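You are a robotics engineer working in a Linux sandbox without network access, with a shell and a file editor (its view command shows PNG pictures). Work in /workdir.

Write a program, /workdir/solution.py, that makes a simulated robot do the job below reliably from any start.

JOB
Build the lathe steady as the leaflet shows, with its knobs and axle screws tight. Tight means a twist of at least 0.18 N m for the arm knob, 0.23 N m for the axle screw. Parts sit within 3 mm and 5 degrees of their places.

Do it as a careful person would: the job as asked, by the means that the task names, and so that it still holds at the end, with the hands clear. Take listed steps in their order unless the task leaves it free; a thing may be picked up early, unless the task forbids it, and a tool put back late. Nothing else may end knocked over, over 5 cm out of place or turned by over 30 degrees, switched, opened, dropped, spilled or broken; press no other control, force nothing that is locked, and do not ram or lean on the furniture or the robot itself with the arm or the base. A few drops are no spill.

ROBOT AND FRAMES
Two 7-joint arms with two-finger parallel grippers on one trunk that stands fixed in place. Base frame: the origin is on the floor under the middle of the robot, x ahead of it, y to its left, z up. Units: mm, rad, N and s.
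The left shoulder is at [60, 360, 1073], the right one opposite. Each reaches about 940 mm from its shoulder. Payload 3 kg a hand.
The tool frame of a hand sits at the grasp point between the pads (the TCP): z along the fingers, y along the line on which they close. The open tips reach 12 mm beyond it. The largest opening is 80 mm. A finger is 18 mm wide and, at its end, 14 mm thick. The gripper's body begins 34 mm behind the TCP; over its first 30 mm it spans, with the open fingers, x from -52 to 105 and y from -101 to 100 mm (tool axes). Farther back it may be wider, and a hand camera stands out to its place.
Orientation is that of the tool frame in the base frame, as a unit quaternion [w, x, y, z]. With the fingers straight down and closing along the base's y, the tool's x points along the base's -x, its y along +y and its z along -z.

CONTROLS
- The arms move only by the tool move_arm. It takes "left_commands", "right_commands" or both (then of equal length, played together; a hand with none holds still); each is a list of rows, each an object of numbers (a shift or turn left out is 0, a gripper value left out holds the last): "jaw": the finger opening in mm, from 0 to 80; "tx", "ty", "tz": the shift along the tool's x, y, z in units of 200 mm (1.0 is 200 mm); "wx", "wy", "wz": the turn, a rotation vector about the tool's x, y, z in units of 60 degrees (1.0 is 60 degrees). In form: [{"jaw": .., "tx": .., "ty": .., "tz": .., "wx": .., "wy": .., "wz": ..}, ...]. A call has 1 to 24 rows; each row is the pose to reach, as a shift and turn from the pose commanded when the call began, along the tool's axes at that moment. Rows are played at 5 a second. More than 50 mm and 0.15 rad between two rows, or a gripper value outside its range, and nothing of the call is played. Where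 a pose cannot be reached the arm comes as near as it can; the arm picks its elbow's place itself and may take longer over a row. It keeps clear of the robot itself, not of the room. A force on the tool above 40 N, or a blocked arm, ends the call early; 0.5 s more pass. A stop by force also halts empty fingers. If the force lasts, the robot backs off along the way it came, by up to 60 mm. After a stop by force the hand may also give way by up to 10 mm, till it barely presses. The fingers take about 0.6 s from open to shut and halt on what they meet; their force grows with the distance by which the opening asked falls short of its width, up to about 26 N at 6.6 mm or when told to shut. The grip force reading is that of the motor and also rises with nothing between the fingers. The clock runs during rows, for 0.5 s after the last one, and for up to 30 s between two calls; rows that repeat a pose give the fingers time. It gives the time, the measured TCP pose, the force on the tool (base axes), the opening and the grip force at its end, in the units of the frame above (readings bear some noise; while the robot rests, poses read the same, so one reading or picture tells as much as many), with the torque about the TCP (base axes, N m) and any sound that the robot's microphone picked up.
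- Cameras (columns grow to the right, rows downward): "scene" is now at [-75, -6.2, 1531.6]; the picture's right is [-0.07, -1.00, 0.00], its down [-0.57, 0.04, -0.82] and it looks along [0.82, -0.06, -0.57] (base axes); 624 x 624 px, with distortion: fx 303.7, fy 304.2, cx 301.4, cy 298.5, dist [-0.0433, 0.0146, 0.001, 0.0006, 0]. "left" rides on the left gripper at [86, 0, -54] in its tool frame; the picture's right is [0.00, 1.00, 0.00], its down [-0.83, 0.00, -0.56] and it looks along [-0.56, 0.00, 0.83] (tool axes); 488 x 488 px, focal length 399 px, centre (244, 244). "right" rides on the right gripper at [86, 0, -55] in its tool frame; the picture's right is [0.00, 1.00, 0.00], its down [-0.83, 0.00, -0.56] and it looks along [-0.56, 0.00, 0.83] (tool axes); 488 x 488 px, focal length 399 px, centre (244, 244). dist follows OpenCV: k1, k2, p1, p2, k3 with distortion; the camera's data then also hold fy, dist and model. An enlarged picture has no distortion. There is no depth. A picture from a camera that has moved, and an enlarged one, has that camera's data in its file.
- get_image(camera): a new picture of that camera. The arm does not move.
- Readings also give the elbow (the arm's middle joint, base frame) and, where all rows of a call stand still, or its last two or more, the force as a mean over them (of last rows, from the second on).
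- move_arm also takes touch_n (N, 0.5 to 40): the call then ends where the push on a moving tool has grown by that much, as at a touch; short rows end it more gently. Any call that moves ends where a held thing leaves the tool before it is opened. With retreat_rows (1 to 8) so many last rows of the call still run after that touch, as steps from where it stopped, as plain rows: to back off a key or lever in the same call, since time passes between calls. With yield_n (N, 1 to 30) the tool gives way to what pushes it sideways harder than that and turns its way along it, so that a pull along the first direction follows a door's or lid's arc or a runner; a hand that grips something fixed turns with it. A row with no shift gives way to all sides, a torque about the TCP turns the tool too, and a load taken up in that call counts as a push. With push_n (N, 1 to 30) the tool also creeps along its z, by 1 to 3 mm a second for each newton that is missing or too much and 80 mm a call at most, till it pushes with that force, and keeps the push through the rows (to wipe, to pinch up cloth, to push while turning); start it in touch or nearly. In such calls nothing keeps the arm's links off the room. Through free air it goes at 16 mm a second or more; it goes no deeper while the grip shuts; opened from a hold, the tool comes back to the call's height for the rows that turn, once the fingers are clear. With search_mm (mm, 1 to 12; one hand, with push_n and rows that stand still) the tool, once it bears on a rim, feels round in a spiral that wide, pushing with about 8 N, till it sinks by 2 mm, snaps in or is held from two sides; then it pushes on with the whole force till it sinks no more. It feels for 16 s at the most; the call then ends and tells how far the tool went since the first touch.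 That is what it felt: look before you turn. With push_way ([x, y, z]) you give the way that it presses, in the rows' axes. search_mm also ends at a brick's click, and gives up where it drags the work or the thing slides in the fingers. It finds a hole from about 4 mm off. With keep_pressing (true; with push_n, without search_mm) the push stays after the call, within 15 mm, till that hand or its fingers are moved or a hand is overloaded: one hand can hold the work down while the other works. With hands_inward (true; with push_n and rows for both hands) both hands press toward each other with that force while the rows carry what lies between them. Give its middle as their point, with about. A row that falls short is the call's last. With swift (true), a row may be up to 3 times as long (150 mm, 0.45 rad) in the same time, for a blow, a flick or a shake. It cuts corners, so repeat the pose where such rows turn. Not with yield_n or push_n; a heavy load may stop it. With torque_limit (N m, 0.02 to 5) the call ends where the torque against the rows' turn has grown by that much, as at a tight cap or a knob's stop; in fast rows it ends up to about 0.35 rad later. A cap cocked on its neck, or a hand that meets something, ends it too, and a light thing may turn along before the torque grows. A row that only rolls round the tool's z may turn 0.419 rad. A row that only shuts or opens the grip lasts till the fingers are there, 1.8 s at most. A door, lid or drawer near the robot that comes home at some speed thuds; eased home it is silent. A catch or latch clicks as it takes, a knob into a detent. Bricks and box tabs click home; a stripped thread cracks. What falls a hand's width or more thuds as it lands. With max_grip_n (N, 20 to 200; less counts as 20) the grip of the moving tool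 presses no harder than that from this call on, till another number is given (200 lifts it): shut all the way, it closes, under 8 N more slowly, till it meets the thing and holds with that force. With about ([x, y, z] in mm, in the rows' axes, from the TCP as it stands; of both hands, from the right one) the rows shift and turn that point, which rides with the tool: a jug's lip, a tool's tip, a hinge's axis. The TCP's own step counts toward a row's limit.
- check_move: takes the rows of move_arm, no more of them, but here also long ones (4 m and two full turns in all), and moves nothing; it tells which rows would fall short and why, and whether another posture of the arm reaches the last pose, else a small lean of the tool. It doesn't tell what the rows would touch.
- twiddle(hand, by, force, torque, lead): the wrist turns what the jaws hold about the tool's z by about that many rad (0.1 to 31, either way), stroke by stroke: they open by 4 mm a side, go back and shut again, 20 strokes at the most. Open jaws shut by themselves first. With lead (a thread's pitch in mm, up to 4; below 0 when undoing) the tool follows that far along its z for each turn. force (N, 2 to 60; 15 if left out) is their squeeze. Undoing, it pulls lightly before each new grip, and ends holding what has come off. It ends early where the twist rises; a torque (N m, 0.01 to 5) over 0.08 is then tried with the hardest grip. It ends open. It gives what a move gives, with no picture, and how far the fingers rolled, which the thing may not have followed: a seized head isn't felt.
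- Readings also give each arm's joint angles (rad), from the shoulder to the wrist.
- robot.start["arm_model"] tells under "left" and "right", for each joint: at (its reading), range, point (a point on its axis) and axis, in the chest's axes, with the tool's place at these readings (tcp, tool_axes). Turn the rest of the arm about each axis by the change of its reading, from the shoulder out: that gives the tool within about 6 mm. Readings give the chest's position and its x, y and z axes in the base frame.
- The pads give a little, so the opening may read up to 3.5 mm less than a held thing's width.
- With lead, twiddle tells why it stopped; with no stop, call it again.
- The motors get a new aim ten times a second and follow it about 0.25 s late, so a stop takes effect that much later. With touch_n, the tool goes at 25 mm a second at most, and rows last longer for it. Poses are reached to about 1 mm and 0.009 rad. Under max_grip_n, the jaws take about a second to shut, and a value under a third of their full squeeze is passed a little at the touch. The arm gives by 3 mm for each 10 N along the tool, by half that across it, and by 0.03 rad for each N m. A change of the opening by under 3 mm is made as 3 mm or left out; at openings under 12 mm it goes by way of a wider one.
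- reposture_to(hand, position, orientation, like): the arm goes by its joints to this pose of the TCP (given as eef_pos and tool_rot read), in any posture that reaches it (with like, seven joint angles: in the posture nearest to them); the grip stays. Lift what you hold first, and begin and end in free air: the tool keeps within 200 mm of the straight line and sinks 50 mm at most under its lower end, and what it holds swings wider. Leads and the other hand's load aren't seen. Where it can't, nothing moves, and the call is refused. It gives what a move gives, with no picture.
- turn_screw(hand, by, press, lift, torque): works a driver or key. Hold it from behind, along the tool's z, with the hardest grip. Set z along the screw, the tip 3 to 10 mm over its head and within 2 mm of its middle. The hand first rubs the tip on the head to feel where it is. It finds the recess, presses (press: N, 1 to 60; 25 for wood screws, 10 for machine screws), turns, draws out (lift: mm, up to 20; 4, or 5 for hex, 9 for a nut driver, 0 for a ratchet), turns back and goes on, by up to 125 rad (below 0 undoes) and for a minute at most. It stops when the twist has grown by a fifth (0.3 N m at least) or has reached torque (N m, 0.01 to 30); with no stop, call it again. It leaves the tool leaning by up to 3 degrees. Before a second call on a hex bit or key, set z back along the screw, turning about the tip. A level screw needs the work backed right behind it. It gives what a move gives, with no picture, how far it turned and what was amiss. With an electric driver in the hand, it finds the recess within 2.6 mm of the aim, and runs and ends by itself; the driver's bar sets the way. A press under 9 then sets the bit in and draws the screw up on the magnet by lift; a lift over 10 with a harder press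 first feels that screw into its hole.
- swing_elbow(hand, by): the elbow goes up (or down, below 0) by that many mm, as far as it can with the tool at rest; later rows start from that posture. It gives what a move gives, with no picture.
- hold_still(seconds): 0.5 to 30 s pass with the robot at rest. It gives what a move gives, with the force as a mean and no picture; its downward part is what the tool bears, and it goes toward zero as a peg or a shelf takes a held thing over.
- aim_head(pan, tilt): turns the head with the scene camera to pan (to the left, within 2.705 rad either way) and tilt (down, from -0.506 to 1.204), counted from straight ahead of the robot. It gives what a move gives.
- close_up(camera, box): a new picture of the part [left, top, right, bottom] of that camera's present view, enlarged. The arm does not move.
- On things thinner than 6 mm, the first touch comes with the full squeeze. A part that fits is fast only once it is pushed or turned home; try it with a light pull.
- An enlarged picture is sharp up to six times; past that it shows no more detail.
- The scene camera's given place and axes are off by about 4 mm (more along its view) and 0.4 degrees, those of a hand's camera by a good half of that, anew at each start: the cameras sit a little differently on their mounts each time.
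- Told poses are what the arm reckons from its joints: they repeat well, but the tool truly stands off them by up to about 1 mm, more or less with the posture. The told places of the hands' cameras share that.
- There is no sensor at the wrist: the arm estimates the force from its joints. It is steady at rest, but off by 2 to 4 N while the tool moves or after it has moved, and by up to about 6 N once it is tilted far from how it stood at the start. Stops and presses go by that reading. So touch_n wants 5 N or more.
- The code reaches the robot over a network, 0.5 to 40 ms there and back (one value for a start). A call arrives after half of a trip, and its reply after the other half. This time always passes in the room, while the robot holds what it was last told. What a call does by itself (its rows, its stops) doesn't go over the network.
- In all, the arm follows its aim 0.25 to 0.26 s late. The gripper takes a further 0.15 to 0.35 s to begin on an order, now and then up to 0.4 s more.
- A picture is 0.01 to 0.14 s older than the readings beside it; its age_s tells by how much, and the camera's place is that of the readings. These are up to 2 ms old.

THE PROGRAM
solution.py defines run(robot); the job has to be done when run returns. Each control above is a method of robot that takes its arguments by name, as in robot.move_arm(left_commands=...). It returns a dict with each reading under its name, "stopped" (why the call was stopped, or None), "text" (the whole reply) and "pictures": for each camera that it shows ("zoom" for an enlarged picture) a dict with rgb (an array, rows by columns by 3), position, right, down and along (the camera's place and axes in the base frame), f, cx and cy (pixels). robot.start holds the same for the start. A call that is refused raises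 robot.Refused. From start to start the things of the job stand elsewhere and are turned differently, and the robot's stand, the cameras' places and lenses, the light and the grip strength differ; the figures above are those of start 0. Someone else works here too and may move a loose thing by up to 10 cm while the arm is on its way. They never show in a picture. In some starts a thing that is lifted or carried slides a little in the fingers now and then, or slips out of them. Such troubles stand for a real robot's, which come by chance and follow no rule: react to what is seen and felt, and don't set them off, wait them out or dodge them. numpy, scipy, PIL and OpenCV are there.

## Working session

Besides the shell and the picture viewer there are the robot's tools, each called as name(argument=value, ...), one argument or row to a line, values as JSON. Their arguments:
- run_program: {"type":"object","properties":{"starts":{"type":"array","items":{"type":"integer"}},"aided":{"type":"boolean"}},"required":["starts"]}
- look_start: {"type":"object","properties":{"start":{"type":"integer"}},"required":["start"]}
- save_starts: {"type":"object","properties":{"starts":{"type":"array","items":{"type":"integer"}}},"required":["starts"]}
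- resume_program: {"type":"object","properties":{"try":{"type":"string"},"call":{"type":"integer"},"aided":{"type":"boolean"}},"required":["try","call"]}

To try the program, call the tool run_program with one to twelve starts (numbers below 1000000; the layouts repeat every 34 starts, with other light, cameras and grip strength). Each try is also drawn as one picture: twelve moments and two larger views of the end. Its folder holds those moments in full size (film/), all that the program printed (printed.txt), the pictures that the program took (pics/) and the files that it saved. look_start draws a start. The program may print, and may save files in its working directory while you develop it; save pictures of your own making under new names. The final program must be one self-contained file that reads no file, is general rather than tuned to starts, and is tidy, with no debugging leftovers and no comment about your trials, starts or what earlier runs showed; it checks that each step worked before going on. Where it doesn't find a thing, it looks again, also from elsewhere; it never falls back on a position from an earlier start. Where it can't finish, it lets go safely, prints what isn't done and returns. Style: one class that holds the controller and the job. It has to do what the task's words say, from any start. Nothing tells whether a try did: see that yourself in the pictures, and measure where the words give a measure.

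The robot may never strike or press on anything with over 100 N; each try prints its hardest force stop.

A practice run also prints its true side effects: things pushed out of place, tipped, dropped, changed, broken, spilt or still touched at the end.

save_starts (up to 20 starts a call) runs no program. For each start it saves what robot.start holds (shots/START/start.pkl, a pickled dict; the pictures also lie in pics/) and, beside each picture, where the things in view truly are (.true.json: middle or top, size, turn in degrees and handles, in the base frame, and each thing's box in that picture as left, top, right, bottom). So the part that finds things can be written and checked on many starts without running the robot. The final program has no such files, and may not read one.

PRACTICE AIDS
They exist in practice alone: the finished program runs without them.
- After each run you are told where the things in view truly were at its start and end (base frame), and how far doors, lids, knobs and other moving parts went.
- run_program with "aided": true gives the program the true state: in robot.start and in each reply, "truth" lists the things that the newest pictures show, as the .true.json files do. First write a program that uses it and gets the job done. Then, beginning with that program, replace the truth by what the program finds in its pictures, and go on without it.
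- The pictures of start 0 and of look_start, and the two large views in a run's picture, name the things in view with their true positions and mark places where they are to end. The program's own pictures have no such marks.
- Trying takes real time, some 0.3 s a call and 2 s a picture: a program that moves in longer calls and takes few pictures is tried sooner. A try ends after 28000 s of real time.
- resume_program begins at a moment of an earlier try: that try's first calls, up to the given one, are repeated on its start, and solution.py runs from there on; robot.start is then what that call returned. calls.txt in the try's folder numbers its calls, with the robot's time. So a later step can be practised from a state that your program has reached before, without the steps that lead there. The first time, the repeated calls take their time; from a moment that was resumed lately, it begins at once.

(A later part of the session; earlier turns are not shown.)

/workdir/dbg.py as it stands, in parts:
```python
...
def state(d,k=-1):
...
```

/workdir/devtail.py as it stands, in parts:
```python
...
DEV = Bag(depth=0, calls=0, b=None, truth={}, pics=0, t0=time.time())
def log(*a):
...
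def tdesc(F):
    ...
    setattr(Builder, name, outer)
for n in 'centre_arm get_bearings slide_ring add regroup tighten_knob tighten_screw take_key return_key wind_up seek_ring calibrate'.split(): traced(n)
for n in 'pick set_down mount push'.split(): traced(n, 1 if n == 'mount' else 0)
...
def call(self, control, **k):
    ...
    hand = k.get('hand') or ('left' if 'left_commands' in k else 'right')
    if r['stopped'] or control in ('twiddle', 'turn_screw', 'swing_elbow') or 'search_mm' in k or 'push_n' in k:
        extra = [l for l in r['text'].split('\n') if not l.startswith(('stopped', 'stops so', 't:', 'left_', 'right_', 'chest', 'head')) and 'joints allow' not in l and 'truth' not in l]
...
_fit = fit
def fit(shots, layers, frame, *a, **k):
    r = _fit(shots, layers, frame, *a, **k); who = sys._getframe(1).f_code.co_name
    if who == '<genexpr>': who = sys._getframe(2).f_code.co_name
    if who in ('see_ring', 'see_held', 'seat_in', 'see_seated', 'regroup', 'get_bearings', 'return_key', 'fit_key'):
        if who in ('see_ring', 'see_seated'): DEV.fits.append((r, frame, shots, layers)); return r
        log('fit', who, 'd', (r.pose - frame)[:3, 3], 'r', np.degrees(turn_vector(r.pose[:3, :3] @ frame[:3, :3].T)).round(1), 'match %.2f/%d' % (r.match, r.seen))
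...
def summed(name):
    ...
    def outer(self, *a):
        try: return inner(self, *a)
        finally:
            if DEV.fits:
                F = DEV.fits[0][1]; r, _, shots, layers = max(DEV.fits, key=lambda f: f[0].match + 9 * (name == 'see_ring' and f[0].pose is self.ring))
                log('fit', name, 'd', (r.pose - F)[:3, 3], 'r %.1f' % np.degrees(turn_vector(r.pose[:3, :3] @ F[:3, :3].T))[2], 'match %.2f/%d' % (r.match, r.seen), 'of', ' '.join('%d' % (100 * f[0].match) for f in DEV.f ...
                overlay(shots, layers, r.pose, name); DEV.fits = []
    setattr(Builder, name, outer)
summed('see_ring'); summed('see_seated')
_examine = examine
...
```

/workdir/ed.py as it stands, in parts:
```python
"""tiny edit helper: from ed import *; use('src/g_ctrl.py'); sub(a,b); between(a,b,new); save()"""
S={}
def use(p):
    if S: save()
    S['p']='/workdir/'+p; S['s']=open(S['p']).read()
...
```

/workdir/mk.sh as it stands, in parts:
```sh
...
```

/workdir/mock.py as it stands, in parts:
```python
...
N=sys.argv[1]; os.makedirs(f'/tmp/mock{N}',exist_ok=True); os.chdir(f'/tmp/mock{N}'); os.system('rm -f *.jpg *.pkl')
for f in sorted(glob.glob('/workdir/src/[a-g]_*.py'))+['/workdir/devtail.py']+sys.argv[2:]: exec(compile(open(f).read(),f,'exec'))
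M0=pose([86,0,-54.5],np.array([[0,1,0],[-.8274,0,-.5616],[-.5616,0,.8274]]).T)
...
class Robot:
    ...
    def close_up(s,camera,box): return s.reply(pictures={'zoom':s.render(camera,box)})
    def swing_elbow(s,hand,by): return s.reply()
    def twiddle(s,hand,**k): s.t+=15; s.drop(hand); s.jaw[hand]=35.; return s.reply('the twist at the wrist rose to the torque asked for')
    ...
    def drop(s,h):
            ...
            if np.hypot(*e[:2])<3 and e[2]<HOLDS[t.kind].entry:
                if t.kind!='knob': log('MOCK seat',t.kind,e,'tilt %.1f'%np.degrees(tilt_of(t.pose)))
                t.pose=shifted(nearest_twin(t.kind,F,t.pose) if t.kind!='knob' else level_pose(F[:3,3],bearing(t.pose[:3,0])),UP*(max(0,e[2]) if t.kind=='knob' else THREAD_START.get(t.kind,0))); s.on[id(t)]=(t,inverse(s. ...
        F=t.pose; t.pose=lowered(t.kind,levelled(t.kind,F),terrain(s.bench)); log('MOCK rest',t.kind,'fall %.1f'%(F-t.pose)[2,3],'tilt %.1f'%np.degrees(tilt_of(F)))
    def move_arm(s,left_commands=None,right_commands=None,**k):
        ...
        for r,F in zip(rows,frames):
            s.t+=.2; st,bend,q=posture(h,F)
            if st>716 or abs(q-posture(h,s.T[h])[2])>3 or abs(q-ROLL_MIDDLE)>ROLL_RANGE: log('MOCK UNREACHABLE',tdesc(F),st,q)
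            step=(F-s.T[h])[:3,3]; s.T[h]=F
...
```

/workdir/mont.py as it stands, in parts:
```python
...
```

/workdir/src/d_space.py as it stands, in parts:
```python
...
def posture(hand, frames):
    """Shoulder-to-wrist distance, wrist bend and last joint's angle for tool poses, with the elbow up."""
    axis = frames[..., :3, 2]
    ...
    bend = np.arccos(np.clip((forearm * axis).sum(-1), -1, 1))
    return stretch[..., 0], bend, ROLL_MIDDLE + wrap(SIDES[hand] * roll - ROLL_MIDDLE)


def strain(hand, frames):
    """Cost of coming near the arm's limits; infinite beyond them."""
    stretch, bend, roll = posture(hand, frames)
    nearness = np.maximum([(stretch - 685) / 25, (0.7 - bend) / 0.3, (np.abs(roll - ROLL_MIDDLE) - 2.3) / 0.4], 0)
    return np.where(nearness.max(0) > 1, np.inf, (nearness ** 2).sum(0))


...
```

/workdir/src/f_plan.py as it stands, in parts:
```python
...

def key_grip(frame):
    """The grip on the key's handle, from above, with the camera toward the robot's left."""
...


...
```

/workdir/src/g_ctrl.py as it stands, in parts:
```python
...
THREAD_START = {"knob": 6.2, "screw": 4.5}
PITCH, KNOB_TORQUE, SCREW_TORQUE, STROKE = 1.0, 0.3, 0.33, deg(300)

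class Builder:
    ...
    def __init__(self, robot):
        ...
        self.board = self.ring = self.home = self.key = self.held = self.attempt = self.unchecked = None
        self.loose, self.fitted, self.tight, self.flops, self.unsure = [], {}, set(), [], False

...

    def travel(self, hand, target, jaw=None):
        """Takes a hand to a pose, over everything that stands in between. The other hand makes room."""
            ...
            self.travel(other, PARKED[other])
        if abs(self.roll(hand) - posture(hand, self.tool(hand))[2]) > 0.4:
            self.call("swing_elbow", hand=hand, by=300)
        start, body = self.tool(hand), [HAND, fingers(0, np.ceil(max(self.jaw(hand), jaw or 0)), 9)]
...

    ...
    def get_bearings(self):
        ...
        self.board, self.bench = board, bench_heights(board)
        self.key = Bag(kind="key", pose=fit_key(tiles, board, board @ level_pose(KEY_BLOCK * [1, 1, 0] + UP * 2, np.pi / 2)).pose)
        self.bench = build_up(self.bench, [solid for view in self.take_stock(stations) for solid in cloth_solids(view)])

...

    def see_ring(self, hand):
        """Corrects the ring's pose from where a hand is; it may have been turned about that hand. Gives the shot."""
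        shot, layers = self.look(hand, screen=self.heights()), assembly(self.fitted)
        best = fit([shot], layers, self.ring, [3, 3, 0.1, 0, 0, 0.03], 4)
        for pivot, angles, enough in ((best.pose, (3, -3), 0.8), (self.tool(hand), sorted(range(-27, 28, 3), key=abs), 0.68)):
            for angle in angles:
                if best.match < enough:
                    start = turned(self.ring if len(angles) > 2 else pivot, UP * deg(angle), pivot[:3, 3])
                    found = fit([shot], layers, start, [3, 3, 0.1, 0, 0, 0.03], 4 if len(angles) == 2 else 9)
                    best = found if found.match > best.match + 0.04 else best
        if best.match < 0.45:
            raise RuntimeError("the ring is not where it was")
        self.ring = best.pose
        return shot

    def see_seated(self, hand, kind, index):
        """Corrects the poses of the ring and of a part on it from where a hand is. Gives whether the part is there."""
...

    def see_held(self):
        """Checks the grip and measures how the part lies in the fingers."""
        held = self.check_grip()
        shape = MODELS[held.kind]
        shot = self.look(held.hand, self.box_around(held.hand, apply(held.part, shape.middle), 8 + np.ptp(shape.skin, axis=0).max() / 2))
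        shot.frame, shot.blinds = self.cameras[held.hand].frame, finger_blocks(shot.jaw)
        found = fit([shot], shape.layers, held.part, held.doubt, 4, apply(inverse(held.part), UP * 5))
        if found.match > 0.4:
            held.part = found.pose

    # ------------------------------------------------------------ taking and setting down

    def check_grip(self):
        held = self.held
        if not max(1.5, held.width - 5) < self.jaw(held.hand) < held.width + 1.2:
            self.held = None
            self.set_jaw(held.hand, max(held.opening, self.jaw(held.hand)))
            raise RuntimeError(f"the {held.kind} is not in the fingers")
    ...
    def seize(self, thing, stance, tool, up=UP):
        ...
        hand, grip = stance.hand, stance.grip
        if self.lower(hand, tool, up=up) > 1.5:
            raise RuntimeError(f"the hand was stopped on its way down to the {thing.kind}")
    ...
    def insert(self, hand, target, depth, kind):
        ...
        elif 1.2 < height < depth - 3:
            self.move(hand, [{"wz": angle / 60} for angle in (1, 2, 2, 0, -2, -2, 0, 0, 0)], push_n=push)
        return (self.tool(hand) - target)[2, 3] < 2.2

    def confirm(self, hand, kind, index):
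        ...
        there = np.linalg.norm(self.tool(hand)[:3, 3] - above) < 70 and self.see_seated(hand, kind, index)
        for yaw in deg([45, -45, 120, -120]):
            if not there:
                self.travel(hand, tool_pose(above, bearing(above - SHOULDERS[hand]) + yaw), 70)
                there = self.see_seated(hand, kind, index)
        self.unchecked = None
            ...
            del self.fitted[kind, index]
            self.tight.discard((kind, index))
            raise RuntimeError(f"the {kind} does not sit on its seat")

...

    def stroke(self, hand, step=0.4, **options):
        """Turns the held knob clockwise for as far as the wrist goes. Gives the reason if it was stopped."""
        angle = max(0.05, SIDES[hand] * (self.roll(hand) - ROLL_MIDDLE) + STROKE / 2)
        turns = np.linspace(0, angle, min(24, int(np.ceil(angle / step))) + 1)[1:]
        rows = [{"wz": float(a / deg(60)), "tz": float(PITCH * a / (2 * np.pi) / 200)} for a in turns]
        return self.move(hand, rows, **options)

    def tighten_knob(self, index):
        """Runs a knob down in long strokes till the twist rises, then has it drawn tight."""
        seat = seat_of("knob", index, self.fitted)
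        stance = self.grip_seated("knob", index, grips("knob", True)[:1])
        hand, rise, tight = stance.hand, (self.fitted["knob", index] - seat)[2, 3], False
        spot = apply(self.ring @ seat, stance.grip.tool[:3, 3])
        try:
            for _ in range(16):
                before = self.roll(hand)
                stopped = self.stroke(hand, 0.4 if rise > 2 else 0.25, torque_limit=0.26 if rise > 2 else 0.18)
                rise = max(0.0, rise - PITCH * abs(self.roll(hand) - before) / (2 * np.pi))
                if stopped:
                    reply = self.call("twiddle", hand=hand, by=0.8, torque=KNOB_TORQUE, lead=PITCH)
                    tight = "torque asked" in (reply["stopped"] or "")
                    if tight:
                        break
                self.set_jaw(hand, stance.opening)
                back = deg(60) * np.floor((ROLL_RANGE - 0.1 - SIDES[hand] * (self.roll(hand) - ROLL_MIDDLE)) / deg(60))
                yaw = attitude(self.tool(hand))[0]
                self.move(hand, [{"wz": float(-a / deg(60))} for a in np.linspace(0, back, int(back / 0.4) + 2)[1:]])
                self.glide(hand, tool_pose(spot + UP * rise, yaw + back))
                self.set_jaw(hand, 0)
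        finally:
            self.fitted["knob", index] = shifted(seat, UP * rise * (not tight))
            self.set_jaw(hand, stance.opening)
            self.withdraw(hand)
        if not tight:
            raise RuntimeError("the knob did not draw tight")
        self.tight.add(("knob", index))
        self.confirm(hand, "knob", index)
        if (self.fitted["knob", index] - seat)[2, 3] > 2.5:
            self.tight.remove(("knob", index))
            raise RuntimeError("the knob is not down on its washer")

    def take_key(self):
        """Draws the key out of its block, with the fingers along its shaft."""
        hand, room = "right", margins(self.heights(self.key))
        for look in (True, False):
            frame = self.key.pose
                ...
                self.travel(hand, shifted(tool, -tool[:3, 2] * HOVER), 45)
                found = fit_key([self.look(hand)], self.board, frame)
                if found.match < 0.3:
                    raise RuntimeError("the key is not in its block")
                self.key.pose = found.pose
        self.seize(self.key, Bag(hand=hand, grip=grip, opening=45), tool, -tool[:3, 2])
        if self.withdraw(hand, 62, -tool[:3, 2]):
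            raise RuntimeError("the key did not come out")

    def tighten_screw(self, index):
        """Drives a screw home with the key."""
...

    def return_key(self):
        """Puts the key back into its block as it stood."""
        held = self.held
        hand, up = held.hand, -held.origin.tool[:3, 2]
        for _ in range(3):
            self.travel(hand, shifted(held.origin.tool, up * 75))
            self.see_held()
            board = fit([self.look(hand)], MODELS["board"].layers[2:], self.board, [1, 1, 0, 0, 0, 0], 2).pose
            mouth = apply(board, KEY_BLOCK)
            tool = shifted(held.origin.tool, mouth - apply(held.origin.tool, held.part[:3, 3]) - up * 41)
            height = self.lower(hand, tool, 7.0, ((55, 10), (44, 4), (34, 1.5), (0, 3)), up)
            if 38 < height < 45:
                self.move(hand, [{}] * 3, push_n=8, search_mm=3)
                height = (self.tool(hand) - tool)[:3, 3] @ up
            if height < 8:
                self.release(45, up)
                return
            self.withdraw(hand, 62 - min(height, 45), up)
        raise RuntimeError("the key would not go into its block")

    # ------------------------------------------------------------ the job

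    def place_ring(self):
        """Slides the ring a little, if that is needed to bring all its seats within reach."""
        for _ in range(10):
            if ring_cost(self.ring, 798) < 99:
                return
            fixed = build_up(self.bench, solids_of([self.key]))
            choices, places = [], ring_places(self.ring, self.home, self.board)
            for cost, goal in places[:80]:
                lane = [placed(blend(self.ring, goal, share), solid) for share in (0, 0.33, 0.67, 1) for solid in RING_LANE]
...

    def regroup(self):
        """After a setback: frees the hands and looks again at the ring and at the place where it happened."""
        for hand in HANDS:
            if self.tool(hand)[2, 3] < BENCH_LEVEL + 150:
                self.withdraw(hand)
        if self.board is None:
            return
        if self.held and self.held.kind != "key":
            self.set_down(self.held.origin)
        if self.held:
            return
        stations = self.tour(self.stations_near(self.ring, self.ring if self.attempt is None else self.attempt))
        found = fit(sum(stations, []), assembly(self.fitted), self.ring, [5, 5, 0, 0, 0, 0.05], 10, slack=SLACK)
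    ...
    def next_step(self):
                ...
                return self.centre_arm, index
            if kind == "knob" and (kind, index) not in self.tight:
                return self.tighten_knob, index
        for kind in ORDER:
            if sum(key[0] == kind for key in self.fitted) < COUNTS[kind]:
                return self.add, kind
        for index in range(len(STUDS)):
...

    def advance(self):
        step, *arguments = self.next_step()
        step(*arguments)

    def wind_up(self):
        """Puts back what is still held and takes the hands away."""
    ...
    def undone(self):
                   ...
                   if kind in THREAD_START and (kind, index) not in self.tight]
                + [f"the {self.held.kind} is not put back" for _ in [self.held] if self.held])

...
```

```bash
cd /workdir; cat > /tmp/e1.py <<'E'
from ed import *
use('src/d_space.py')
sub('''"""Shoulder-to-wrist distance, wrist bend and last joint's angle for tool poses, with the elbow up."""''',
    '''"""Shoulder-to-wrist distance, wrist bend, last joint's angle and forearm twist for tool poses, with the elbow up."""''')
sub('''    return stretch[..., 0], bend, ROLL_MIDDLE + wrap(SIDES[hand] * roll - ROLL_MIDDLE)
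''','''    twist = np.arccos((units(np.cross(UP, wrist)) * units(np.cross(forearm, axis))).sum(-1))
    return stretch[..., 0], bend, ROLL_MIDDLE + wrap(SIDES[hand] * roll - ROLL_MIDDLE), twist
''')
between('''    stretch, bend, roll = posture(hand, frames)
''','''    return np.where(nearness''','''    stretch, bend, roll, twist = posture(hand, frames)
    nearness = np.maximum([(stretch - 685) / 25, (0.7 - bend) / 0.3, (np.abs(roll - ROLL_MIDDLE) - 2.3) / 0.4, (twist - 1.7) / 0.55], 0)
''')
use('mock.py')
sub("st,bend,q=posture(h,F)","st,bend,q,tw=posture(h,F)")
sub("if st>716 or","if st>716 or tw>2.5 and bend>.45 or")
sub("tdesc(F),st,q)","tdesc(F),st,q,tw)")
sub("    def swing_elbow(","    def reposture_to(s,hand,position,orientation,like): s.T[hand]=pose(position,Rotation.from_quat(np.roll(orientation,-1)).as_matrix()); return s.reply()\n    def swing_elbow(")
sub("if t.kind!='knob': log('MOCK seat'","if t.kind!='knob' and e[2]>4: log('MOCK seat'")
sub("UP*(max(0,e[2]) if t.kind=='knob' else THREAD_START.get(t.kind,0))","UP*(max(0,e[2]) if t.kind=='knob' else np.clip(e[2],0,THREAD_START.get(t.kind,0)))")
use('src/c_fit.py')
sub('''def fit(shots, layers''','''def level_guesses(shot, layers, frame, pivot, count=4):
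    """The poses, shifted on the level and turned about a pivot, that lay a model's outline best on edges."""
    points, normals, dark = outline(shot, layers, frame, 6)
    if len(points) < 8:
        return []
    few, grid = slice(None, None, max(1, len(points) // 200)), np.arange(-24, 25, 3)
    shifts, span, guesses = np.array(list(product(grid, grid, [0]))), normals[few] * 2.5 * scale_at(shot, frame[:3, 3]), []
    for spun in (turned(frame, UP * angle, pivot) for angle in deg(np.arange(-28, 29, 2))):
        spots = project(shot, apply(spun, points[few]) + shifts[:, None])
        strength = edge_strength(sample(shot.image, spots + span) - sample(shot.image, spots - span), dark[few])
        merit = (strength / (strength + 20)).mean(1)
        guesses.append((merit.max(), shifted(spun, shifts[merit.argmax()])))
    return [guess for _, guess in sorted(guesses, key=lambda guess: -guess[0])[:count]]


def fit(shots, layers''')
use('src/f_plan.py')
sub('''def key_grip(frame):''','''def head_grip():
    """The grip on a screw's head, with the fingertips."""
    head = MODELS["screw"].solids[-1]
    return make_grip(FINGERS_DOWN, UP * head.cloud[:, 2].min(), (0, 13), 2 * head.half[0])


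def key_grip(frame):''')
use('src/g_ctrl.py')
between('''    def see_ring(self, hand):''','''    def see_seated(''','''    def see_ring(self, hand):
        """Corrects the ring's pose from where a hand is; it may have been dragged or turned. Gives the shot."""
        shot, layers, doubt = self.look(hand, screen=self.heights()), assembly(self.fitted), [3, 3, 0.1, 0, 0, 0.03]
        best = fit([shot], layers, self.ring, doubt, 4)
        for guess in level_guesses(shot, layers, self.ring, self.tool(hand)[:3, 3]) if best.match < 0.8 else []:
            found = fit([shot], layers, guess, doubt, 4)
            best = found if found.match > best.match + 0.04 else best
        if best.match < 0.45:
            raise RuntimeError("the ring is not where it was")
        self.ring = best.pose
        return shot

''')
between('''    def see_held(self):''','''    # ------------------------------------------------------------ taking''','''    def see_held(self):
        """Checks the grip and measures how the part lies in the fingers, in which it may have slid or swung."""
        held = self.check_grip()
        shape, grasped = MODELS[held.kind], apply(inverse(held.part), UP * 5)
        size = np.ptp(shape.skin, axis=0).max()
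        shot = self.look(held.hand, self.box_around(held.hand, apply(held.part, shape.middle), 10 + size / 2))
        shot.frame, shot.blinds = self.cameras[held.hand].frame, finger_blocks(shot.jaw)
        best = fit([shot], shape.layers, held.part, held.doubt, 4, grasped)
        for angle, slide in product(sorted(range(-75, 76, 15), key=abs), (0, 6)):
            if best.match < 0.6:
                start = turned(shifted(held.part, UP * slide), [0, deg(angle), 0], UP * 5)
                found = fit([shot], shape.layers, start, [3, 0.3, 3, 0.01, 0.12, 0.01], 4 + size / 15, grasped)
                best = found if found.match > max(best.match + 0.15, 0.55) and found.seen > 40 else best
        if best.match > 0.4:
            held.part = best.pose

''')
sub('''        if self.lower(hand, tool, up=up) > 1.5:''','''        if self.lower(hand, tool, up=up) > 2.5:''')
sub('''            self.move(hand, [{"wz": angle / 60} for angle in (1, 2, 2, 0, -2, -2, 0, 0, 0)], push_n=push)
''','''            self.move(hand, [{"ty": side / 200, "wz": angle / 60} for side, angle in WIGGLE], push_n=push)
''')
sub('''PITCH, KNOB_TORQUE''','''WIGGLE = ((1, 0), (2, 0), (2, 0), (0, 0), (-2, 0), (-2, 0), (-1, 2), (1, 2), (1, 0), (1, -2), (-1, -2), (0, 0), (0, 0), (0, 0))
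PITCH, KNOB_TORQUE''')
sub('''self.loose, self.fitted, self.tight, self.flops, self.unsure = [], {}, set(), [], False''',
    '''self.loose, self.fitted, self.snug, self.tight, self.flops, self.unsure = [], {}, set(), set(), [], False''')
sub('''            self.tight.discard((kind, index))
''','''            self.snug.discard((kind, index))
            self.tight.discard((kind, index))
''')
between('''    def stroke(self, hand''','''    def take_key(self):''','''    def stroke(self, hand, step=0.4, **options):
        """Turns what a hand grips clockwise for as far as the wrist goes. Gives the reason if it was stopped."""
        angle = max(0.05, SIDES[hand] * (self.roll(hand) - ROLL_MIDDLE) + STROKE / 2)
        turns = np.linspace(0, angle, min(24, int(np.ceil(angle / step))) + 1)[1:]
        rows = [{"wz": float(a / deg(60)), "tz": float(PITCH * a / (2 * np.pi) / 200)} for a in turns]
        return self.move(hand, rows, **options)

    def wind_back(self, stance, spot):
        """Lets go, turns the wrist back by whole sixths of a turn and grips again with the tool at a spot."""
        hand = stance.hand
        self.set_jaw(hand, stance.opening)
        back = deg(60) * np.floor((ROLL_RANGE - 0.1 - SIDES[hand] * (self.roll(hand) - ROLL_MIDDLE)) / deg(60))
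        yaw = attitude(self.tool(hand))[0]
        self.move(hand, [{"wz": float(-a / deg(60))} for a in np.linspace(0, back, int(back / 0.4) + 2)[1:]])
        self.glide(hand, tool_pose(spot, yaw + back))
        self.set_jaw(hand, 0)

    def tighten_knob(self, index):
        """Runs a knob down in long strokes till the twist rises, then has it drawn tight."""
        seat = seat_of("knob", index, self.fitted)
        stance = self.grip_seated("knob", index, grips("knob", True)[:1])
        hand, rise, tight = stance.hand, (self.fitted["knob", index] - seat)[2, 3], False
        try:
            for _ in range(16):
                before = self.roll(hand)
                stopped = self.stroke(hand, 0.4 if rise > 2 else 0.25, torque_limit=0.26 if rise > 2 else 0.18)
                rise = max(0.0, rise - PITCH * abs(self.roll(hand) - before) / (2 * np.pi))
                if stopped:
                    reply = self.call("twiddle", hand=hand, by=0.8, torque=KNOB_TORQUE, lead=PITCH)
                    tight = "torque asked" in (reply["stopped"] or "")
                    if tight:
                        break
                self.wind_back(stance, apply(self.ring @ seat, stance.grip.tool[:3, 3] + UP * rise))
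        finally:
            self.fitted["knob", index] = shifted(seat, UP * rise * (not tight))
            self.set_jaw(hand, stance.opening)
            self.withdraw(hand)
        if not tight:
            raise RuntimeError("the knob did not draw tight")
        self.tight.add(("knob", index))
        self.confirm(hand, "knob", index)
        if (self.fitted["knob", index] - seat)[2, 3] > 2.5:
            self.tight.remove(("knob", index))
            raise RuntimeError("the knob is not down on its washer")

    def start_screw(self, index):
        """Runs a screw in between the fingertips, leaving its last turn to the key."""
        seat = seat_of("screw", index, self.fitted)
        stance = self.grip_seated("screw", index, [head_grip()])
        hand, rise = stance.hand, (self.fitted["screw", index] - seat)[2, 3]
        self.snug.add(("screw", index))
        for count in range(5):
            if count:
                self.wind_back(stance, apply(self.ring @ seat, stance.grip.tool[:3, 3] + UP * rise))
            before = self.roll(hand)
            stopped = self.stroke(hand, **({"torque_limit": 0.26} if count else {"push_n": 5}))
            rise = max(0.0, rise - PITCH * abs(self.roll(hand) - before) / (2 * np.pi))
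            if stopped or rise < PITCH:
                break
        self.fitted["screw", index] = shifted(seat, UP * rise)
        self.set_jaw(hand, stance.opening)
        self.withdraw(hand)
        self.confirm(hand, "screw", index)

''')
between('''    def tighten_screw(self, index):''','''    def return_key(self):''','''    def head_of(self, index, ring):
        return apply(ring @ self.fitted["screw", index], UP * MODELS["screw"].height)

    def tighten_screw(self, index):
        """Drives a screw home with the key."""
        if self.held is None:
            self.take_key()
        hand, seat = self.held.hand, seat_of("screw", index, self.fitted)
        for _ in range(6):
            head = self.head_of(index, self.ring)
            yaw = bearing(head - SHOULDERS[hand]) + deg(45)
            self.travel(hand, tool_pose(head + UP * (KEY_GRIP + 35), yaw))
            self.see_held()
            if tilt_of(self.tool(hand) @ self.held.part) > deg(3):
                raise RuntimeError("the key has swung in the fingers")
            head = self.head_of(index, self.seat_in(self.see_ring(hand), "screw", index))
            tool = tool_pose(head, yaw)
            tool = shifted(tool, head - apply(tool, self.held.part[:3, 3]))
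            if self.lower(hand, shifted(tool, UP * 6), 6.0, ((14, 8), (0, 3))) > 3:
                raise RuntimeError("the key was stopped above the screw")
            reply = self.call("turn_screw", hand=hand, by=60.0, press=10.0, lift=5.0, torque=SCREW_TORQUE)
            rise = max(0.0, (self.fitted["screw", index] - seat)[2, 3] - PITCH * reply.get("turned", 0) / (2 * np.pi))
            self.fitted["screw", index] = shifted(seat, UP * rise)
            self.free_key(index)
            if "twist" in (reply["stopped"] or ""):
                self.tight.add(("screw", index))
                return
        raise RuntimeError("the screw did not draw tight")

    def free_key(self, index):
        """Eases the key out of a screw's socket, in which it jams unless it stands upright and free of twist."""
        held, level = self.held, self.head_of(index, self.ring)[2]
        key = self.tool(held.hand) @ held.part
        tip = np.r_[key[:2, 3], min(key[2, 3], level - 3)]
        for rounds in range(1, 4):
            upright = level_pose(tip, bearing(key[:3, 0]) + deg(3))
            sways = [heading(row * np.pi / 3) * deg(0.8) * rounds + UP * deg(3) * np.sin(row * np.pi / 2) for row in range(18)]
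            frames = [shifted(turned(upright, sway, tip), UP * 0.7 * row) for row, sway in enumerate(sways)]
            self.play(held.hand, [upright @ inverse(held.part)] * 2 + [frame @ inverse(held.part) for frame in frames])
            self.glide(held.hand, shifted(upright, UP * 30) @ inverse(held.part), 8, settle=2)
            found = self.sight_ring(held.hand)
            if found.match > 0.45 and np.linalg.norm((self.head_of(index, found.pose) - tip)[:2]) < 6:
                self.ring = found.pose
                return
            self.lower(held.hand, upright @ inverse(held.part), 6.0, ((8, 5), (0, 2)))
        self.withdraw(held.hand)

''')
between('''    def see_ring(self, hand):''','''    def see_seated(''','''    def sight_ring(self, hand):
        """The fit of the ring, which may have been dragged or turned, from where a hand is."""
        shot, layers, doubt = self.look(hand, screen=self.heights()), assembly(self.fitted), [3, 3, 0.1, 0, 0, 0.03]
        best = fit([shot], layers, self.ring, doubt, 4)
        for guess in level_guesses(shot, layers, self.ring, self.tool(hand)[:3, 3]) if best.match < 0.8 else []:
            found = fit([shot], layers, guess, doubt, 4)
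            best = found if found.match > best.match + 0.04 else best
        return Bag(pose=best.pose, match=best.match, shot=shot)

    def see_ring(self, hand):
        """Corrects the ring's pose from where a hand is. Gives the shot."""
        found = self.sight_ring(hand)
        if found.match < 0.45:
            raise RuntimeError("the ring is not where it was")
        self.ring = found.pose
        return found.shot

''')
between('''    def return_key(self):''','''    # ------------------------------------------------------------ the job''','''    def return_key(self):
        """Puts the key back into its block as it stood."""
        held, self.attempt = self.held, None
        hand, stood = held.hand, held.origin.tool @ held.origin.grip.part
        for _ in range(3):
            self.travel(hand, shifted(stood, stood[:3, 2] * 75) @ inverse(held.part))
            self.see_held()
            board = fit([self.look(hand)], MODELS["board"].layers[2:], self.board, [1, 1, 0, 0, 0, 0], 2).pose
            up = stood[:3, 2]
            tool = pose(apply(board, KEY_BLOCK) - up * 41, stood[:3, :3]) @ inverse(held.part)
            height = self.lower(hand, tool, 7.0, ((55, 10), (44, 4), (34, 1.5), (0, 3)), up)
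            if 38 < height < 45:
                self.move(hand, [{}] * 3, push_n=8, search_mm=3, push_way=(-up @ tool[:3, :3]).tolist())
                height = (self.tool(hand) - tool)[:3, 3] @ up
            if height < 8:
                self.release(45, up)
                self.see_key(hand)
                return
            self.withdraw(hand, 62 - min(height, 45), up)
        raise RuntimeError("the key would not go into its block")

    def see_key(self, hand):
        """Corrects the key's pose in its block from where a hand is."""
        found = fit_key([self.look(hand)], self.board, self.key.pose)
        self.key.stowed = found.match > 0.3
        if not self.key.stowed:
            raise RuntimeError("the key is not in its block")
        self.key.pose = found.pose

''')
sub('''                found = fit_key([self.look(hand)], self.board, frame)
                if found.match < 0.3:
                    raise RuntimeError("the key is not in its block")
                self.key.pose = found.pose
        self.seize(self.key, Bag(hand=hand, grip=grip, opening=45), tool, -tool[:3, 2])
''','''                self.see_key(hand)
        self.seize(self.key, Bag(hand=hand, grip=grip, opening=45), tool, -tool[:3, 2])
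        self.key.stowed = False
''')
sub('''        hand, room = "right", margins(self.heights(self.key))
''','''        hand = "right"
''')
sub('''self.key = Bag(kind="key", pose=fit_key(tiles, board, board @ level_pose(KEY_BLOCK * [1, 1, 0] + UP * 2, np.pi / 2)).pose)''',
'''stand = board @ level_pose(KEY_BLOCK * [1, 1, 0] + UP * 2, np.pi / 2)
        self.key = Bag(kind="key", pose=fit_key(tiles, board, stand).pose, stowed=True)''')
between('''    def regroup(self):''','''        stations = self.tour(self.stations_near(self.ring, self.ring if''','''    def regroup(self):
        """After a setback: frees the hands and looks again at the ring and at the place where it happened."""
        for hand in HANDS:
            if self.tool(hand)[2, 3] < BENCH_LEVEL + 150:
                self.withdraw(hand)
            self.untangle(hand)
        if self.board is None:
            return
        if self.held:
            self.return_key() if self.held.kind == "key" else self.set_down(self.held.origin)
''')
sub('''    def travel(self, hand, target''','''    def tangled(self, hand):
        """Whether an arm's joints stand otherwise than they would with the elbow up."""
        return abs(self.roll(hand) - posture(hand, self.tool(hand))[2]) > 0.4

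    def untangle(self, hand):
        """Brings an arm that has run into its joint limits back to the posture in which it began."""
        if self.tangled(hand) or not np.isfinite(strain(hand, self.tool(hand))):
            self.glide(hand, shifted(self.tool(hand), UP * max(0, BENCH_LEVEL + 260 - self.tool(hand)[2, 3])))
            self.call("reposture_to", hand=hand, position=PARKED[hand][:3, 3].tolist(),
                      orientation=np.roll(Rotation.from_matrix(PARKED[hand][:3, :3]).as_quat(), 1).tolist(),
                      like=self.robot.start[hand + "_joint angles"])

    def travel(self, hand, target''')
sub('''        if abs(self.roll(hand) - posture(hand, self.tool(hand))[2]) > 0.4:
            self.call("swing_elbow"''','''        if self.tangled(hand):
            self.call("swing_elbow"''')
sub('''            if kind == "knob" and (kind, index) not in self.tight:
                return self.tighten_knob, index
''','''            if kind == "knob" and (kind, index) not in self.tight:
                return self.tighten_knob, index
            if kind == "screw" and (kind, index) not in self.snug:
                return self.start_screw, index
''')
sub('''    def advance(self):
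        step, *arguments = self.next_step()
        step(*arguments)
''','''    def advance(self):
        if self.next_step():
            step, *arguments = self.next_step()
            step(*arguments)
''')
sub('''                + [f"the {self.held.kind} is not put back" for _ in [self.held] if self.held])''',
    '''                + ["the key is not in its block"] * bool(self.key and not self.key.stowed))''')
use('devtail.py')
sub("regroup tighten_knob","regroup start_screw free_key tighten_knob")
sub("if who in ('see_ring', 'see_held',","who = who.replace('sight_ring', 'see_ring')\n    if who in ('see_ring', 'see_held',")
sub("if who in ('see_ring', 'see_seated'): DEV.fits","if who in ('see_ring', 'see_seated', 'see_held'): DEV.fits")
sub("key=lambda f: f[0].match + 9 * (name == 'see_ring' and f[0].pose is self.ring))","key=lambda f: f[0].match + 9 * (f[0].pose is getattr(res, 'pose', None) or self.held is not None and f[0].pose is self.held.part))")
sub("        try: return inner(self, *a)\n        finally:\n            if DEV.fits:","        res = None\n        try: res = inner(self, *a); return res\n        finally:\n            if DEV.fits:")
sub("'r %.1f' % np.degrees(turn_vector(r.pose[:3, :3] @ F[:3, :3].T))[2]","'r', np.degrees(turn_vector(r.pose[:3, :3] @ F[:3, :3].T)).round(1)[0 if name == 'see_held' else 2:]")
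sub("summed('see_ring'); summed('see_seated')","summed('sight_ring'); summed('see_seated'); summed('see_held')")
sub("('twiddle', 'turn_screw', 'swing_elbow')","('twiddle', 'turn_screw', 'swing_elbow', 'reposture_to')")
save()
E
python3 /tmp/e1.py && cat mocks.sh && ./mocks.sh 15 16; for n in 15 16; do grep -E "MOCK (COLL|UNR)|!!|END|Trace|Error" /tmp/mock$n/log.txt | cut -c1-200 | head; done
```

```text
export OMP_NUM_THREADS=1
echo "$@" | tr ' ' '\n' | xargs -P2 -I{} sh -c 'timeout 500 python3 mock.py {} > /tmp/o{}.txt 2>&1'
for n in "$@"; do echo "== $n relays $(grep -c 'idx None' /tmp/mock$n/log.txt)"; grep -E "MOCK (COL|UNR)|!!|END|Trace|Error" /tmp/mock$n/log.txt | cut -c1-200 | head -${MAXL:-12}; tail -3 /tmp/o$n.txt | grep -v -E "Setback|built|Not done|Giving"; done
== 15 relays 10
 716 1118.3    MOCK COLLISION -6.2 [675.3 -40.5 811.2] yaw116 lean21>115
 718 1121.5   MOCK COLLISION -0.9 [675.3 -40.5 866.2] yaw116 lean21>115
 728 1140.7    MOCK UNREACHABLE [677.8 -45.5 874. ] yaw-93 lean0>-152 605.3329587770727 2.0943401503321653 5.1463470172742914e-05
 728 1140.7    MOCK UNREACHABLE [677.8 -45.5 874. ] yaw-93 lean0>-151 605.3333324721372 2.0943401505302894 5.150241201825704e-05
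 728 1140.7    MOCK UNREACHABLE [677.8 -45.5 874. ] yaw-93 lean0>-151 605.3333324721372 2.0943401505302894 5.150241201825704e-05
 730 1143.4    !! confirm RuntimeError('the screw does not sit on its seat')
 730 1143.4  MOCK UNREACHABLE [677.8 -45.5 878. ] yaw-93 lean0>-151 605.3997563896211 2.0943401426634303 5.1353109339308e-05
 730 1143.4  MOCK UNREACHABLE [677.8 -45.5 882. ] yaw-93 lean0>-151 605.4925983622022 2.0943401348511834 5.1205025670975005e-05
 730 1143.4  MOCK UNREACHABLE [677.8 -45.5 886. ] yaw-93 lean0>-151 605.6118462399979 2.094340127094931 5.1058180317433814e-05
 730 1143.4  MOCK UNREACHABLE [677.8 -45.5 900.3] yaw-93 lean0>-151 606.2557191005571 2.094340099778657 5.054261689639359e-05
 730 1143.4  MOCK UNREACHABLE [677.8 -45.5 914.7] yaw-93 lean0>-151 607.2373296060268 2.0943400732354824 5.004460426213994e-05
 730 1143.4  MOCK UNREACHABLE [677.8 -45.5 929. ] yaw-93 lean0>-151 608.5550434274588 2.094340047482838 4.9565168720439106e-05
== 16 relays 7
 664 1035.9    MOCK COLLISION -3.3 [678.7 -46.2 814.4] yaw116 lean20>117
 676 1058.3    MOCK UNREACHABLE [677.8 -45.7 874.4] yaw-93 lean0>150 605.194683316466 2.0942255726357137 0.0001165166969643077
 676 1058.3    MOCK UNREACHABLE [677.8 -45.7 874.4] yaw-93 lean0>152 605.1950570675355 2.0942255729666366 0.00011547167876372642
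 676 1058.3    MOCK UNREACHABLE [677.8 -45.7 874.4] yaw-93 lean0>152 605.1950570675355 2.0942255729666366 0.00011547167876372642
 678 1061.0    !! confirm RuntimeError('the screw does not sit on its seat')
 678 1061.0  MOCK UNREACHABLE [677.8 -45.7 878.4] yaw-93 lean0>152 605.2643711042846 2.0942259260672147 0.00011486981009283927
 678 1061.0  MOCK UNREACHABLE [677.8 -45.7 882.4] yaw-93 lean0>152 605.3601083302359 2.0942262766967303 0.00011427451522700735
 678 1061.0  MOCK UNREACHABLE [677.8 -45.7 886.4] yaw-93 lean0>152 605.4822562114988 2.094226624794117 0.00011368588180863582
 678 1061.0  MOCK UNREACHABLE [677.8 -45.7 900.8] yaw-93 lean0>152 606.1365538559311 2.0942278505949874 0.00011163241886052197
 678 1061.0  MOCK UNREACHABLE [677.8 -45.7 915.1] yaw-93 lean0>152 607.1286273460969 2.0942290415083074 0.00010966827948404926
 678 1061.0  MOCK UNREACHABLE [677.8 -45.7 929.4] yaw-93 lean0>152 608.4568244792682 2.094230196789466 0.00010779546257021948
 678 1061.0  MOCK UNREACHABLE [677.8 -45.7 929.4] yaw-93 lean0>152 608.4568244792682 2.094230196789466 0.00010779546257021948
 716 1118.3    MOCK COLLISION -6.2 [675.3 -40.5 811.2] yaw116 lean21>115
 718 1121.5   MOCK COLLISION -0.9 [675.3 -40.5 866.2] yaw116 lean21>115
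 728 1140.7    MOCK UNREACHABLE [677.8 -45.5 874. ] yaw-93 lean0>-152 605.3329587770727 2.0943401503321653 5.1463470172742914e-05
 728 1140.7    MOCK UNREACHABLE [677.8 -45.5 874. ] yaw-93 lean0>-151 605.3333324721372 2.0943401505302894 5.150241201825704e-05
 728 1140.7    MOCK UNREACHABLE [677.8 -45.5 874. ] yaw-93 lean0>-151 605.3333324721372 2.0943401505302894 5.150241201825704e-05
 730 1143.4    !! confirm RuntimeError('the screw does not sit on its seat')
 730 1143.4  MOCK UNREACHABLE [677.8 -45.5 878. ] yaw-93 lean0>-151 605.3997563896211 2.0943401426634303 5.1353109339308e-05
 730 1143.4  MOCK UNREACHABLE [677.8 -45.5 882. ] yaw-93 lean0>-151 605.4925983622022 2.0943401348511834 5.1205025670975005e-05
 730 1143.4  MOCK UNREACHABLE [677.8 -45.5 886. ] yaw-93 lean0>-151 605.6118462399979 2.094340127094931 5.1058180317433814e-05
 730 1143.4  MOCK UNREACHABLE [677.8 -45.5 900.3] yaw-93 lean0>-151 606.2557191005571 2.094340099778657 5.054261689639359e-05
 664 1035.9    MOCK COLLISION -3.3 [678.7 -46.2 814.4] yaw116 lean20>117
 676 1058.3    MOCK UNREACHABLE [677.8 -45.7 874.4] yaw-93 lean0>150 605.194683316466 2.0942255726357137 0.0001165166969643077
 676 1058.3    MOCK UNREACHABLE [677.8 -45.7 874.4] yaw-93 lean0>152 605.1950570675355 2.0942255729666366 0.00011547167876372642
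 676 1058.3    MOCK UNREACHABLE [677.8 -45.7 874.4] yaw-93 lean0>152 605.1950570675355 2.0942255729666366 0.00011547167876372642
 678 1061.0    !! confirm RuntimeError('the screw does not sit on its seat')
 678 1061.0  MOCK UNREACHABLE [677.8 -45.7 878.4] yaw-93 lean0>152 605.2643711042846 2.0942259260672147 0.00011486981009283927
 678 1061.0  MOCK UNREACHABLE [677.8 -45.7 882.4] yaw-93 lean0>152 605.3601083302359 2.0942262766967303 0.00011427451522700735
 678 1061.0  MOCK UNREACHABLE [677.8 -45.7 886.4] yaw-93 lean0>152 605.4822562114988 2.094226624794117 0.00011368588180863582
 678 1061.0  MOCK UNREACHABLE [677.8 -45.7 900.8] yaw-93 lean0>152 606.1365538559311 2.0942278505949874 0.00011163241886052197
 678 1061.0  MOCK UNREACHABLE [677.8 -45.7 915.1] yaw-93 lean0>152 607.1286273460969 2.0942290415083074 0.00010966827948404926
```

```bash
cd /workdir; sed -i 's/head -${MAXL:-12}/awk "!s[\\$1]++" | head -${MAXL:-6}/' mocks.sh; grep -E "see_held.* of [0-9]" /tmp/mock1[56]/log.txt | cut -c1-220 | head; f=$(ls /tmp/mock16/f06[56]*_see_held.jpg | tail -1); g=$(ls /tmp/mock15/f07[01]*_see_held.jpg | tail -1); python3 mont.py pics/m.png 2 $f $g
```

```text
/tmp/mock15/log.txt: 606  949.0   fit see_held d [-4.73 -0.05 -1.52] r [ 0.  -8.3  0. ] match 0.51/71 of 39 39 43 42 51 34 32 29 14 10 43 18 20 15 31 25 13 24 3 27 46 34 22
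/tmp/mock15/log.txt: 713 1114.7   fit see_held d [26.72  0.08 -7.55] r [-0.4 75.6 -0.1] match 0.60/93 of 22 38 37 34 47 38 39 16 7 12 30 22 22 17 14 24 24 42 24 29 13 60
/tmp/mock16/log.txt: 274  427.4   fit see_held d [-0.33 -0.01  0.07] r [-0.   0.1 -0. ] match 0.60/136 of 59 60 59 59 60 60 31 37 34 18 25 42 40 13 13 43 40 18 13 37 28 34 14
/tmp/mock16/log.txt: 348  559.9   fit see_held d [ 0.03 -0.01  0.25] r [-0.  0.  0.] match 0.60/138 of 59 59 59 53 45 61 61 48 44 49 50 44 42 23 23 43 45 13 12 45 29 13 7
/tmp/mock16/log.txt: 539  844.7   fit see_held d [ 0.78 -0.02 -0.78] r [-0.   1.9  0.1] match 0.74/65 of 56 73
/tmp/mock16/log.txt: 599  936.9   fit see_held d [-4.62 -0.13 -1.51] r [ 0.1 -7.9  0.1] match 0.54/67 of 39 35 43 44 54 36 32 28 29 10 41 15 10 18 6 26 36 26 20 37 54 50 23
/tmp/mock16/log.txt: 661 1032.3   fit see_held d [21.09  0.42 -2.35] r [ 0.2 74.1  0.2] match 0.66/56 of 36 36 35 36 51 35 36 27 47 23 29 29 47 27 15 38 48 36 17 44 37 65
```

View /workdir/pics/m.png

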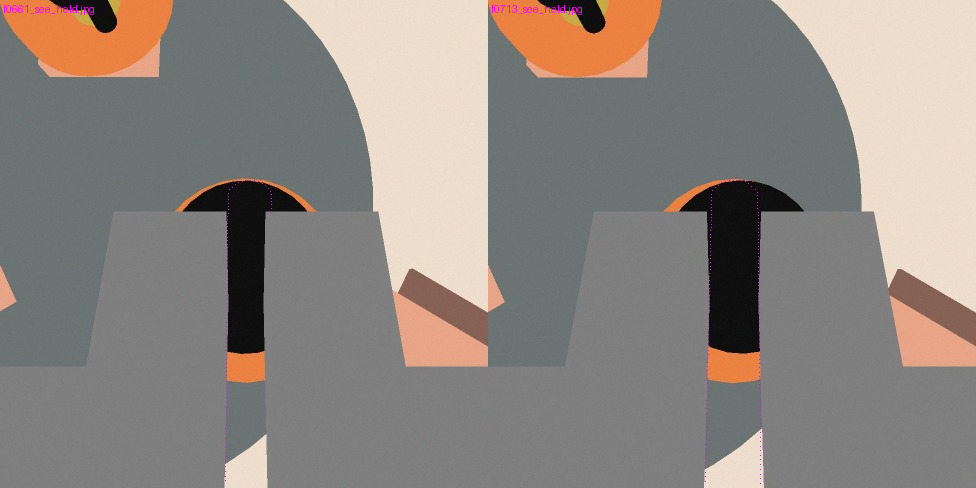

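```bash
cd /workdir; cat > /tmp/e2.py <<'E'
from ed import *
use('src/g_ctrl.py')
sub('''        for angle, slide in product(sorted(range(-75, 76, 15), key=abs), (0, 6)):
            if best.match < 0.6:''','''        swings = {"key": sorted(range(-75, 76, 15), key=abs), "screw": ()}.get(held.kind, (0, 12, -12))
        for angle, slide in product(swings, (0, 6)):
            if best.match < 0.6:''')
sub('''max(best.match + 0.15, 0.55) and found.seen > 40''','''max(best.match + 0.15, 0.6) and found.seen > 40''')
sub('''        for yaw in deg([45, -45, 120, -120]):
            if not there:
                self.travel(hand, tool_pose(above, bearing(above - SHOULDERS[hand]) + yaw), 70)
''','''        for yaw in deg([45, -45, 110, -110]):
            tool = tool_pose(above, bearing(above - SHOULDERS[hand]) + yaw)
            if not there and np.isfinite(strain(hand, tool)):
                self.travel(hand, tool, 70)
''')
save()
E
python3 /tmp/e2.py && ./mocks.sh 15 16; grep -n "start_screw" -A14 /tmp/mock16/log.txt | head -40 | cut -c1-170
```

```text
== 15 relays 10
 800 1413.8 END undone [] real 99 cpu 99
== 16 relays 7
 745 1317.3 END undone [] real 90 cpu 89
372: 546  852.0 >start_screw 0
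373- 548  854.9   fit sight_ring d [-0.02  0.23 -0.  ] r [0.1] match 0.98/1035 of 
374- 548  854.9   fit seat_in d [ 0.02 -0.07  0.  ] r [-0. -0. -0.] match 0.86/247
375- 548  854.9   fit see_seated d [-0.23 -0.23  0.46] r [2.3] match 1.00/64 of 
376- 551  859.0  lower right off [ 0.   -0.02 -0.04] rot 0.0 F [0, 0, 0] str 645
377- 552  859.9  shut 8.5
378- 553  861.6  * move_arm {'push_n': 5} [738.7 -85.4 822.4] yaw-82 lean0>53 F [0, 0, 0] Tz 0 w 8.5 None ['']
379- 553  861.6  MOCK seat screw [-0.03  0.09  4.15] tilt 0.0
380- 557  867.4  shut 8.5
381- 562  876.5  shut 8.6
382- 567  885.6  shut 8.5
383- 572  894.7  shut 8.5
384- 576  901.0   fit sight_ring d [-0.11 -0.05  0.03] r [0.] match 0.98/812 of 
385- 576  901.0   fit seat_in d [-0.01  0.09  0.  ] r [-0. -0. -0.] match 0.85/235
386- 576  901.0   fit see_seated d [-0.04  0.33  0.17] r [0.8] match 1.00/64 of 
--
411: 606  944.0 >start_screw 1
412- 608  948.7   fit sight_ring d [ 0.08 -0.09 -0.  ] r [-0.] match 0.96/927 of 
413- 608  948.7   fit seat_in d [-0.09 -0.04  0.  ] r [ 0. -0.  0.] match 0.84/232
414- 608  948.7   fit see_seated d [-0.24 -0.2  -0.32] r [-0.3] match 1.00/63 of 
415- 611  953.0  lower right off [-0.07  0.09 -0.02] rot 0.0 F [0, 0, 0] str 679
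416- 612  953.9  shut 8.6
417- 613  955.6  * move_arm {'push_n': 5} [742.7 -12.8 822.4] yaw-78 lean0>53 F [0, 0, 0] Tz 0 w 8.6 None ['']
418- 613  955.6  MOCK seat screw [ 0.   -0.02  4.16] tilt 0.0
419- 617  961.4  shut 8.6
420- 622  970.5  shut 8.6
421- 627  979.6  shut 8.6
422- 632  988.7  shut 8.6
423- 636  995.0   fit sight_ring d [-0.05 -0.01 -0.03] r [0.1] match 0.98/1101 of 
424- 636  995.0   fit seat_in d [0.01 0.09 0.  ] r [-0. -0. -0.] match 0.84/255
425- 636  995.0   fit see_seated d [-0.07  0.34  0.06] r [0.2] match 1.00/64 of 
--
450: 668 1039.4 >start_screw 2
451- 670 1042.7   fit sight_ring d [ 0.04 -0.01 -0.02] r [0.] match 0.94/1129 of 
452- 670 1042.7   fit seat_in d [-0.06 -0.    0.  ] r [ 0.  0. -0.] match 0.76/253
453- 670 1042.7   fit see_seated d [-0.22 -0.29 -0.58] r [-2.3] match 1.00/63 of 
454- 673 1047.0  lower right off [0.03 0.   0.05] rot 0.0 F [0, 0, 0] str 606
455- 674 1047.9  shut 8.6
456- 675 1049.6  * move_arm {'push_n': 5} [677.9 -45.7 822.5] yaw-78 lean0>53 F [0, 0, 0] Tz 0 w 8.6 None ['']
457- 675 1049.6  MOCK seat screw [ 0.11 -0.07  4.13] tilt 0.0
```

```bash
cd /workdir; cat > tails/key1.py <<'E'

_plan1 = Builder.plan
def plan1(self, kind):
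    old = COUNTS[kind]; COUNTS[kind] = 1
    try: return _plan1(self, kind)
    finally: COUNTS[kind] = old
Builder.plan = plan1
Builder.place_ring = lambda self: None
_call2 = Builder.call
def call2(self, control, **k):
    r = _call2(self, control, **k)
    if getattr(DEV, 'verbose', 0) and control == 'move_arm':
        log('   .', tdesc(self.tool('right')), 'F', r.get('right_wrist_force'), 'T', r.get('right_ft_torque'))
    return r
Builder.call = call2
def verbose(name):
    inner = getattr(Builder, name)
    def outer(self, *a):
        DEV.verbose = 1
        try: return inner(self, *a)
        finally: DEV.verbose = 0
    setattr(Builder, name, outer)
verbose('free_key')
def build(self):
    self.persist(self.get_bearings)
    for kind in ORDER[1:]:
        self.persist(lambda: (kind, 0) in self.fitted or self.add(kind))
        if kind == 'arm' and abs(self.slot_offset(0)) > 1.3: self.persist(self.centre_arm, 0)
        if kind == 'knob': self.persist(self.tighten_knob, 0)
    self.persist(self.start_screw, 0)
    for _ in range(4): self.persist(self.tighten_screw, 0)
    log('UNDO TEST')
    real = Builder.call
    def undo(self, control, **k):
        if control == 'turn_screw':
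            k.update(by=-1.0, torque=0.22); r = real(self, control, **k); log('undo', r['text'][:400].replace('\n', ' | ')); return {**r, 'stopped': 'twist', 'turned': 0}
        return real(self, control, **k)
    Builder.call = undo; self.persist(self.tighten_screw, 0); Builder.call = real
    self.persist(self.return_key)
    stance = self.grip_seated('knob', 0, grips('knob', True)[:1])
    r = self.call('twiddle', hand=stance.hand, by=-0.8, torque=0.19); self.set_jaw(stance.hand, stance.opening); self.withdraw(stance.hand); self.confirm(stance.hand, 'knob', 0)
    log('TANGLE TEST')
    try: self.travel('right', tool_pose([558, -363, 900], 0, deg(72), 0))
    except (RuntimeError, self.robot.Refused) as e: log('expected', e)
    log(self.state['right_joint angles']); self.untangle('right'); log(self.state['right_joint angles'], tdesc(self.tool('right')))
Builder.build = build
E
python3 mock.py 12 /workdir/tails/key1.py 2>&1 | tail -3; tail -12 /tmp/mock12/log.txt | cut -c1-200; ./mk.sh tails/key1.py; python3 -c "import ast;ast.parse(open('solution.py').read())"
```

```text
Not done: foot 1 is not mounted; arm 2 is not mounted; arm 3 is not mounted; washer 2 is not mounted; washer 3 is not mounted; knob 2 is not mounted; knob 3 is not mounted; axle 2 is not mounted; axle 3 is not mounted; wheel 2 is not mounted; wheel 3 is not mounted; screw 2 is not mounted; screw 3 is not mounted
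 340  800.5 MOCK UNREACHABLE [ 565.4 -355.7  898.6] yaw-6 lean69>0 343.37705162953785 -3.0303252195076738 3.1273164793451724
 340  800.5 MOCK UNREACHABLE [ 558. -363.  900.] yaw0 lean72>0 329.3510740251281 -3.138037016009194 3.1316467486766237
 340  800.5 MOCK UNREACHABLE [ 558. -363.  900.] yaw0 lean72>0 329.35107402503803 -3.1380370160091946 3.1316467486766237
 340  800.5 MOCK UNREACHABLE [ 558. -363.  900.] yaw0 lean72>0 329.35107402503803 -3.1380370160091946 3.1316467486766237
 341  801.8 [0, 0, 0, 0, 0, 0, -3.1380370160091946]
 341  801.8 MOCK UNREACHABLE [ 558.  -363.   936.4] yaw0 lean72>0 328.5618843347695 -3.1368218061472484 3.1310675836027015
 341  801.8 MOCK UNREACHABLE [ 558.  -363.   972.7] yaw0 lean72>0 331.7736963770044 -3.1355158597473616 3.1302001583076295
 341  801.8 MOCK UNREACHABLE [ 558. -363. 1009.] yaw0 lean72>0 338.8727919967663 -3.13421244658801 3.128871335168258
 343  802.9 * reposture_to {'position': [500.0, -420.0, 1040.0], 'orientation': [0.0, 0.0, 1.0, 0.0], 'like': [0, 0, 0, 0, 0, 0, 0.15538948917088125]} [ 500. -420. 1040.] yaw0 lean0>53 F [0, 0, 0] Tz 
 343  802.9 [0, 0, 0, 0, 0, 0, -0.13552771398550056] [ 500. -420. 1040.] yaw0 lean0>53
 343  802.9 >wind_up
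 345  805.1 END undone ['foot 1 is not mounted', 'arm 2 is not mounted', 'arm 3 is not mounted', 'washer 2 is not mounted', 'washer 3 is not mounted', 'knob 2 is not mounted', 'knob 3 is not mounted',
```

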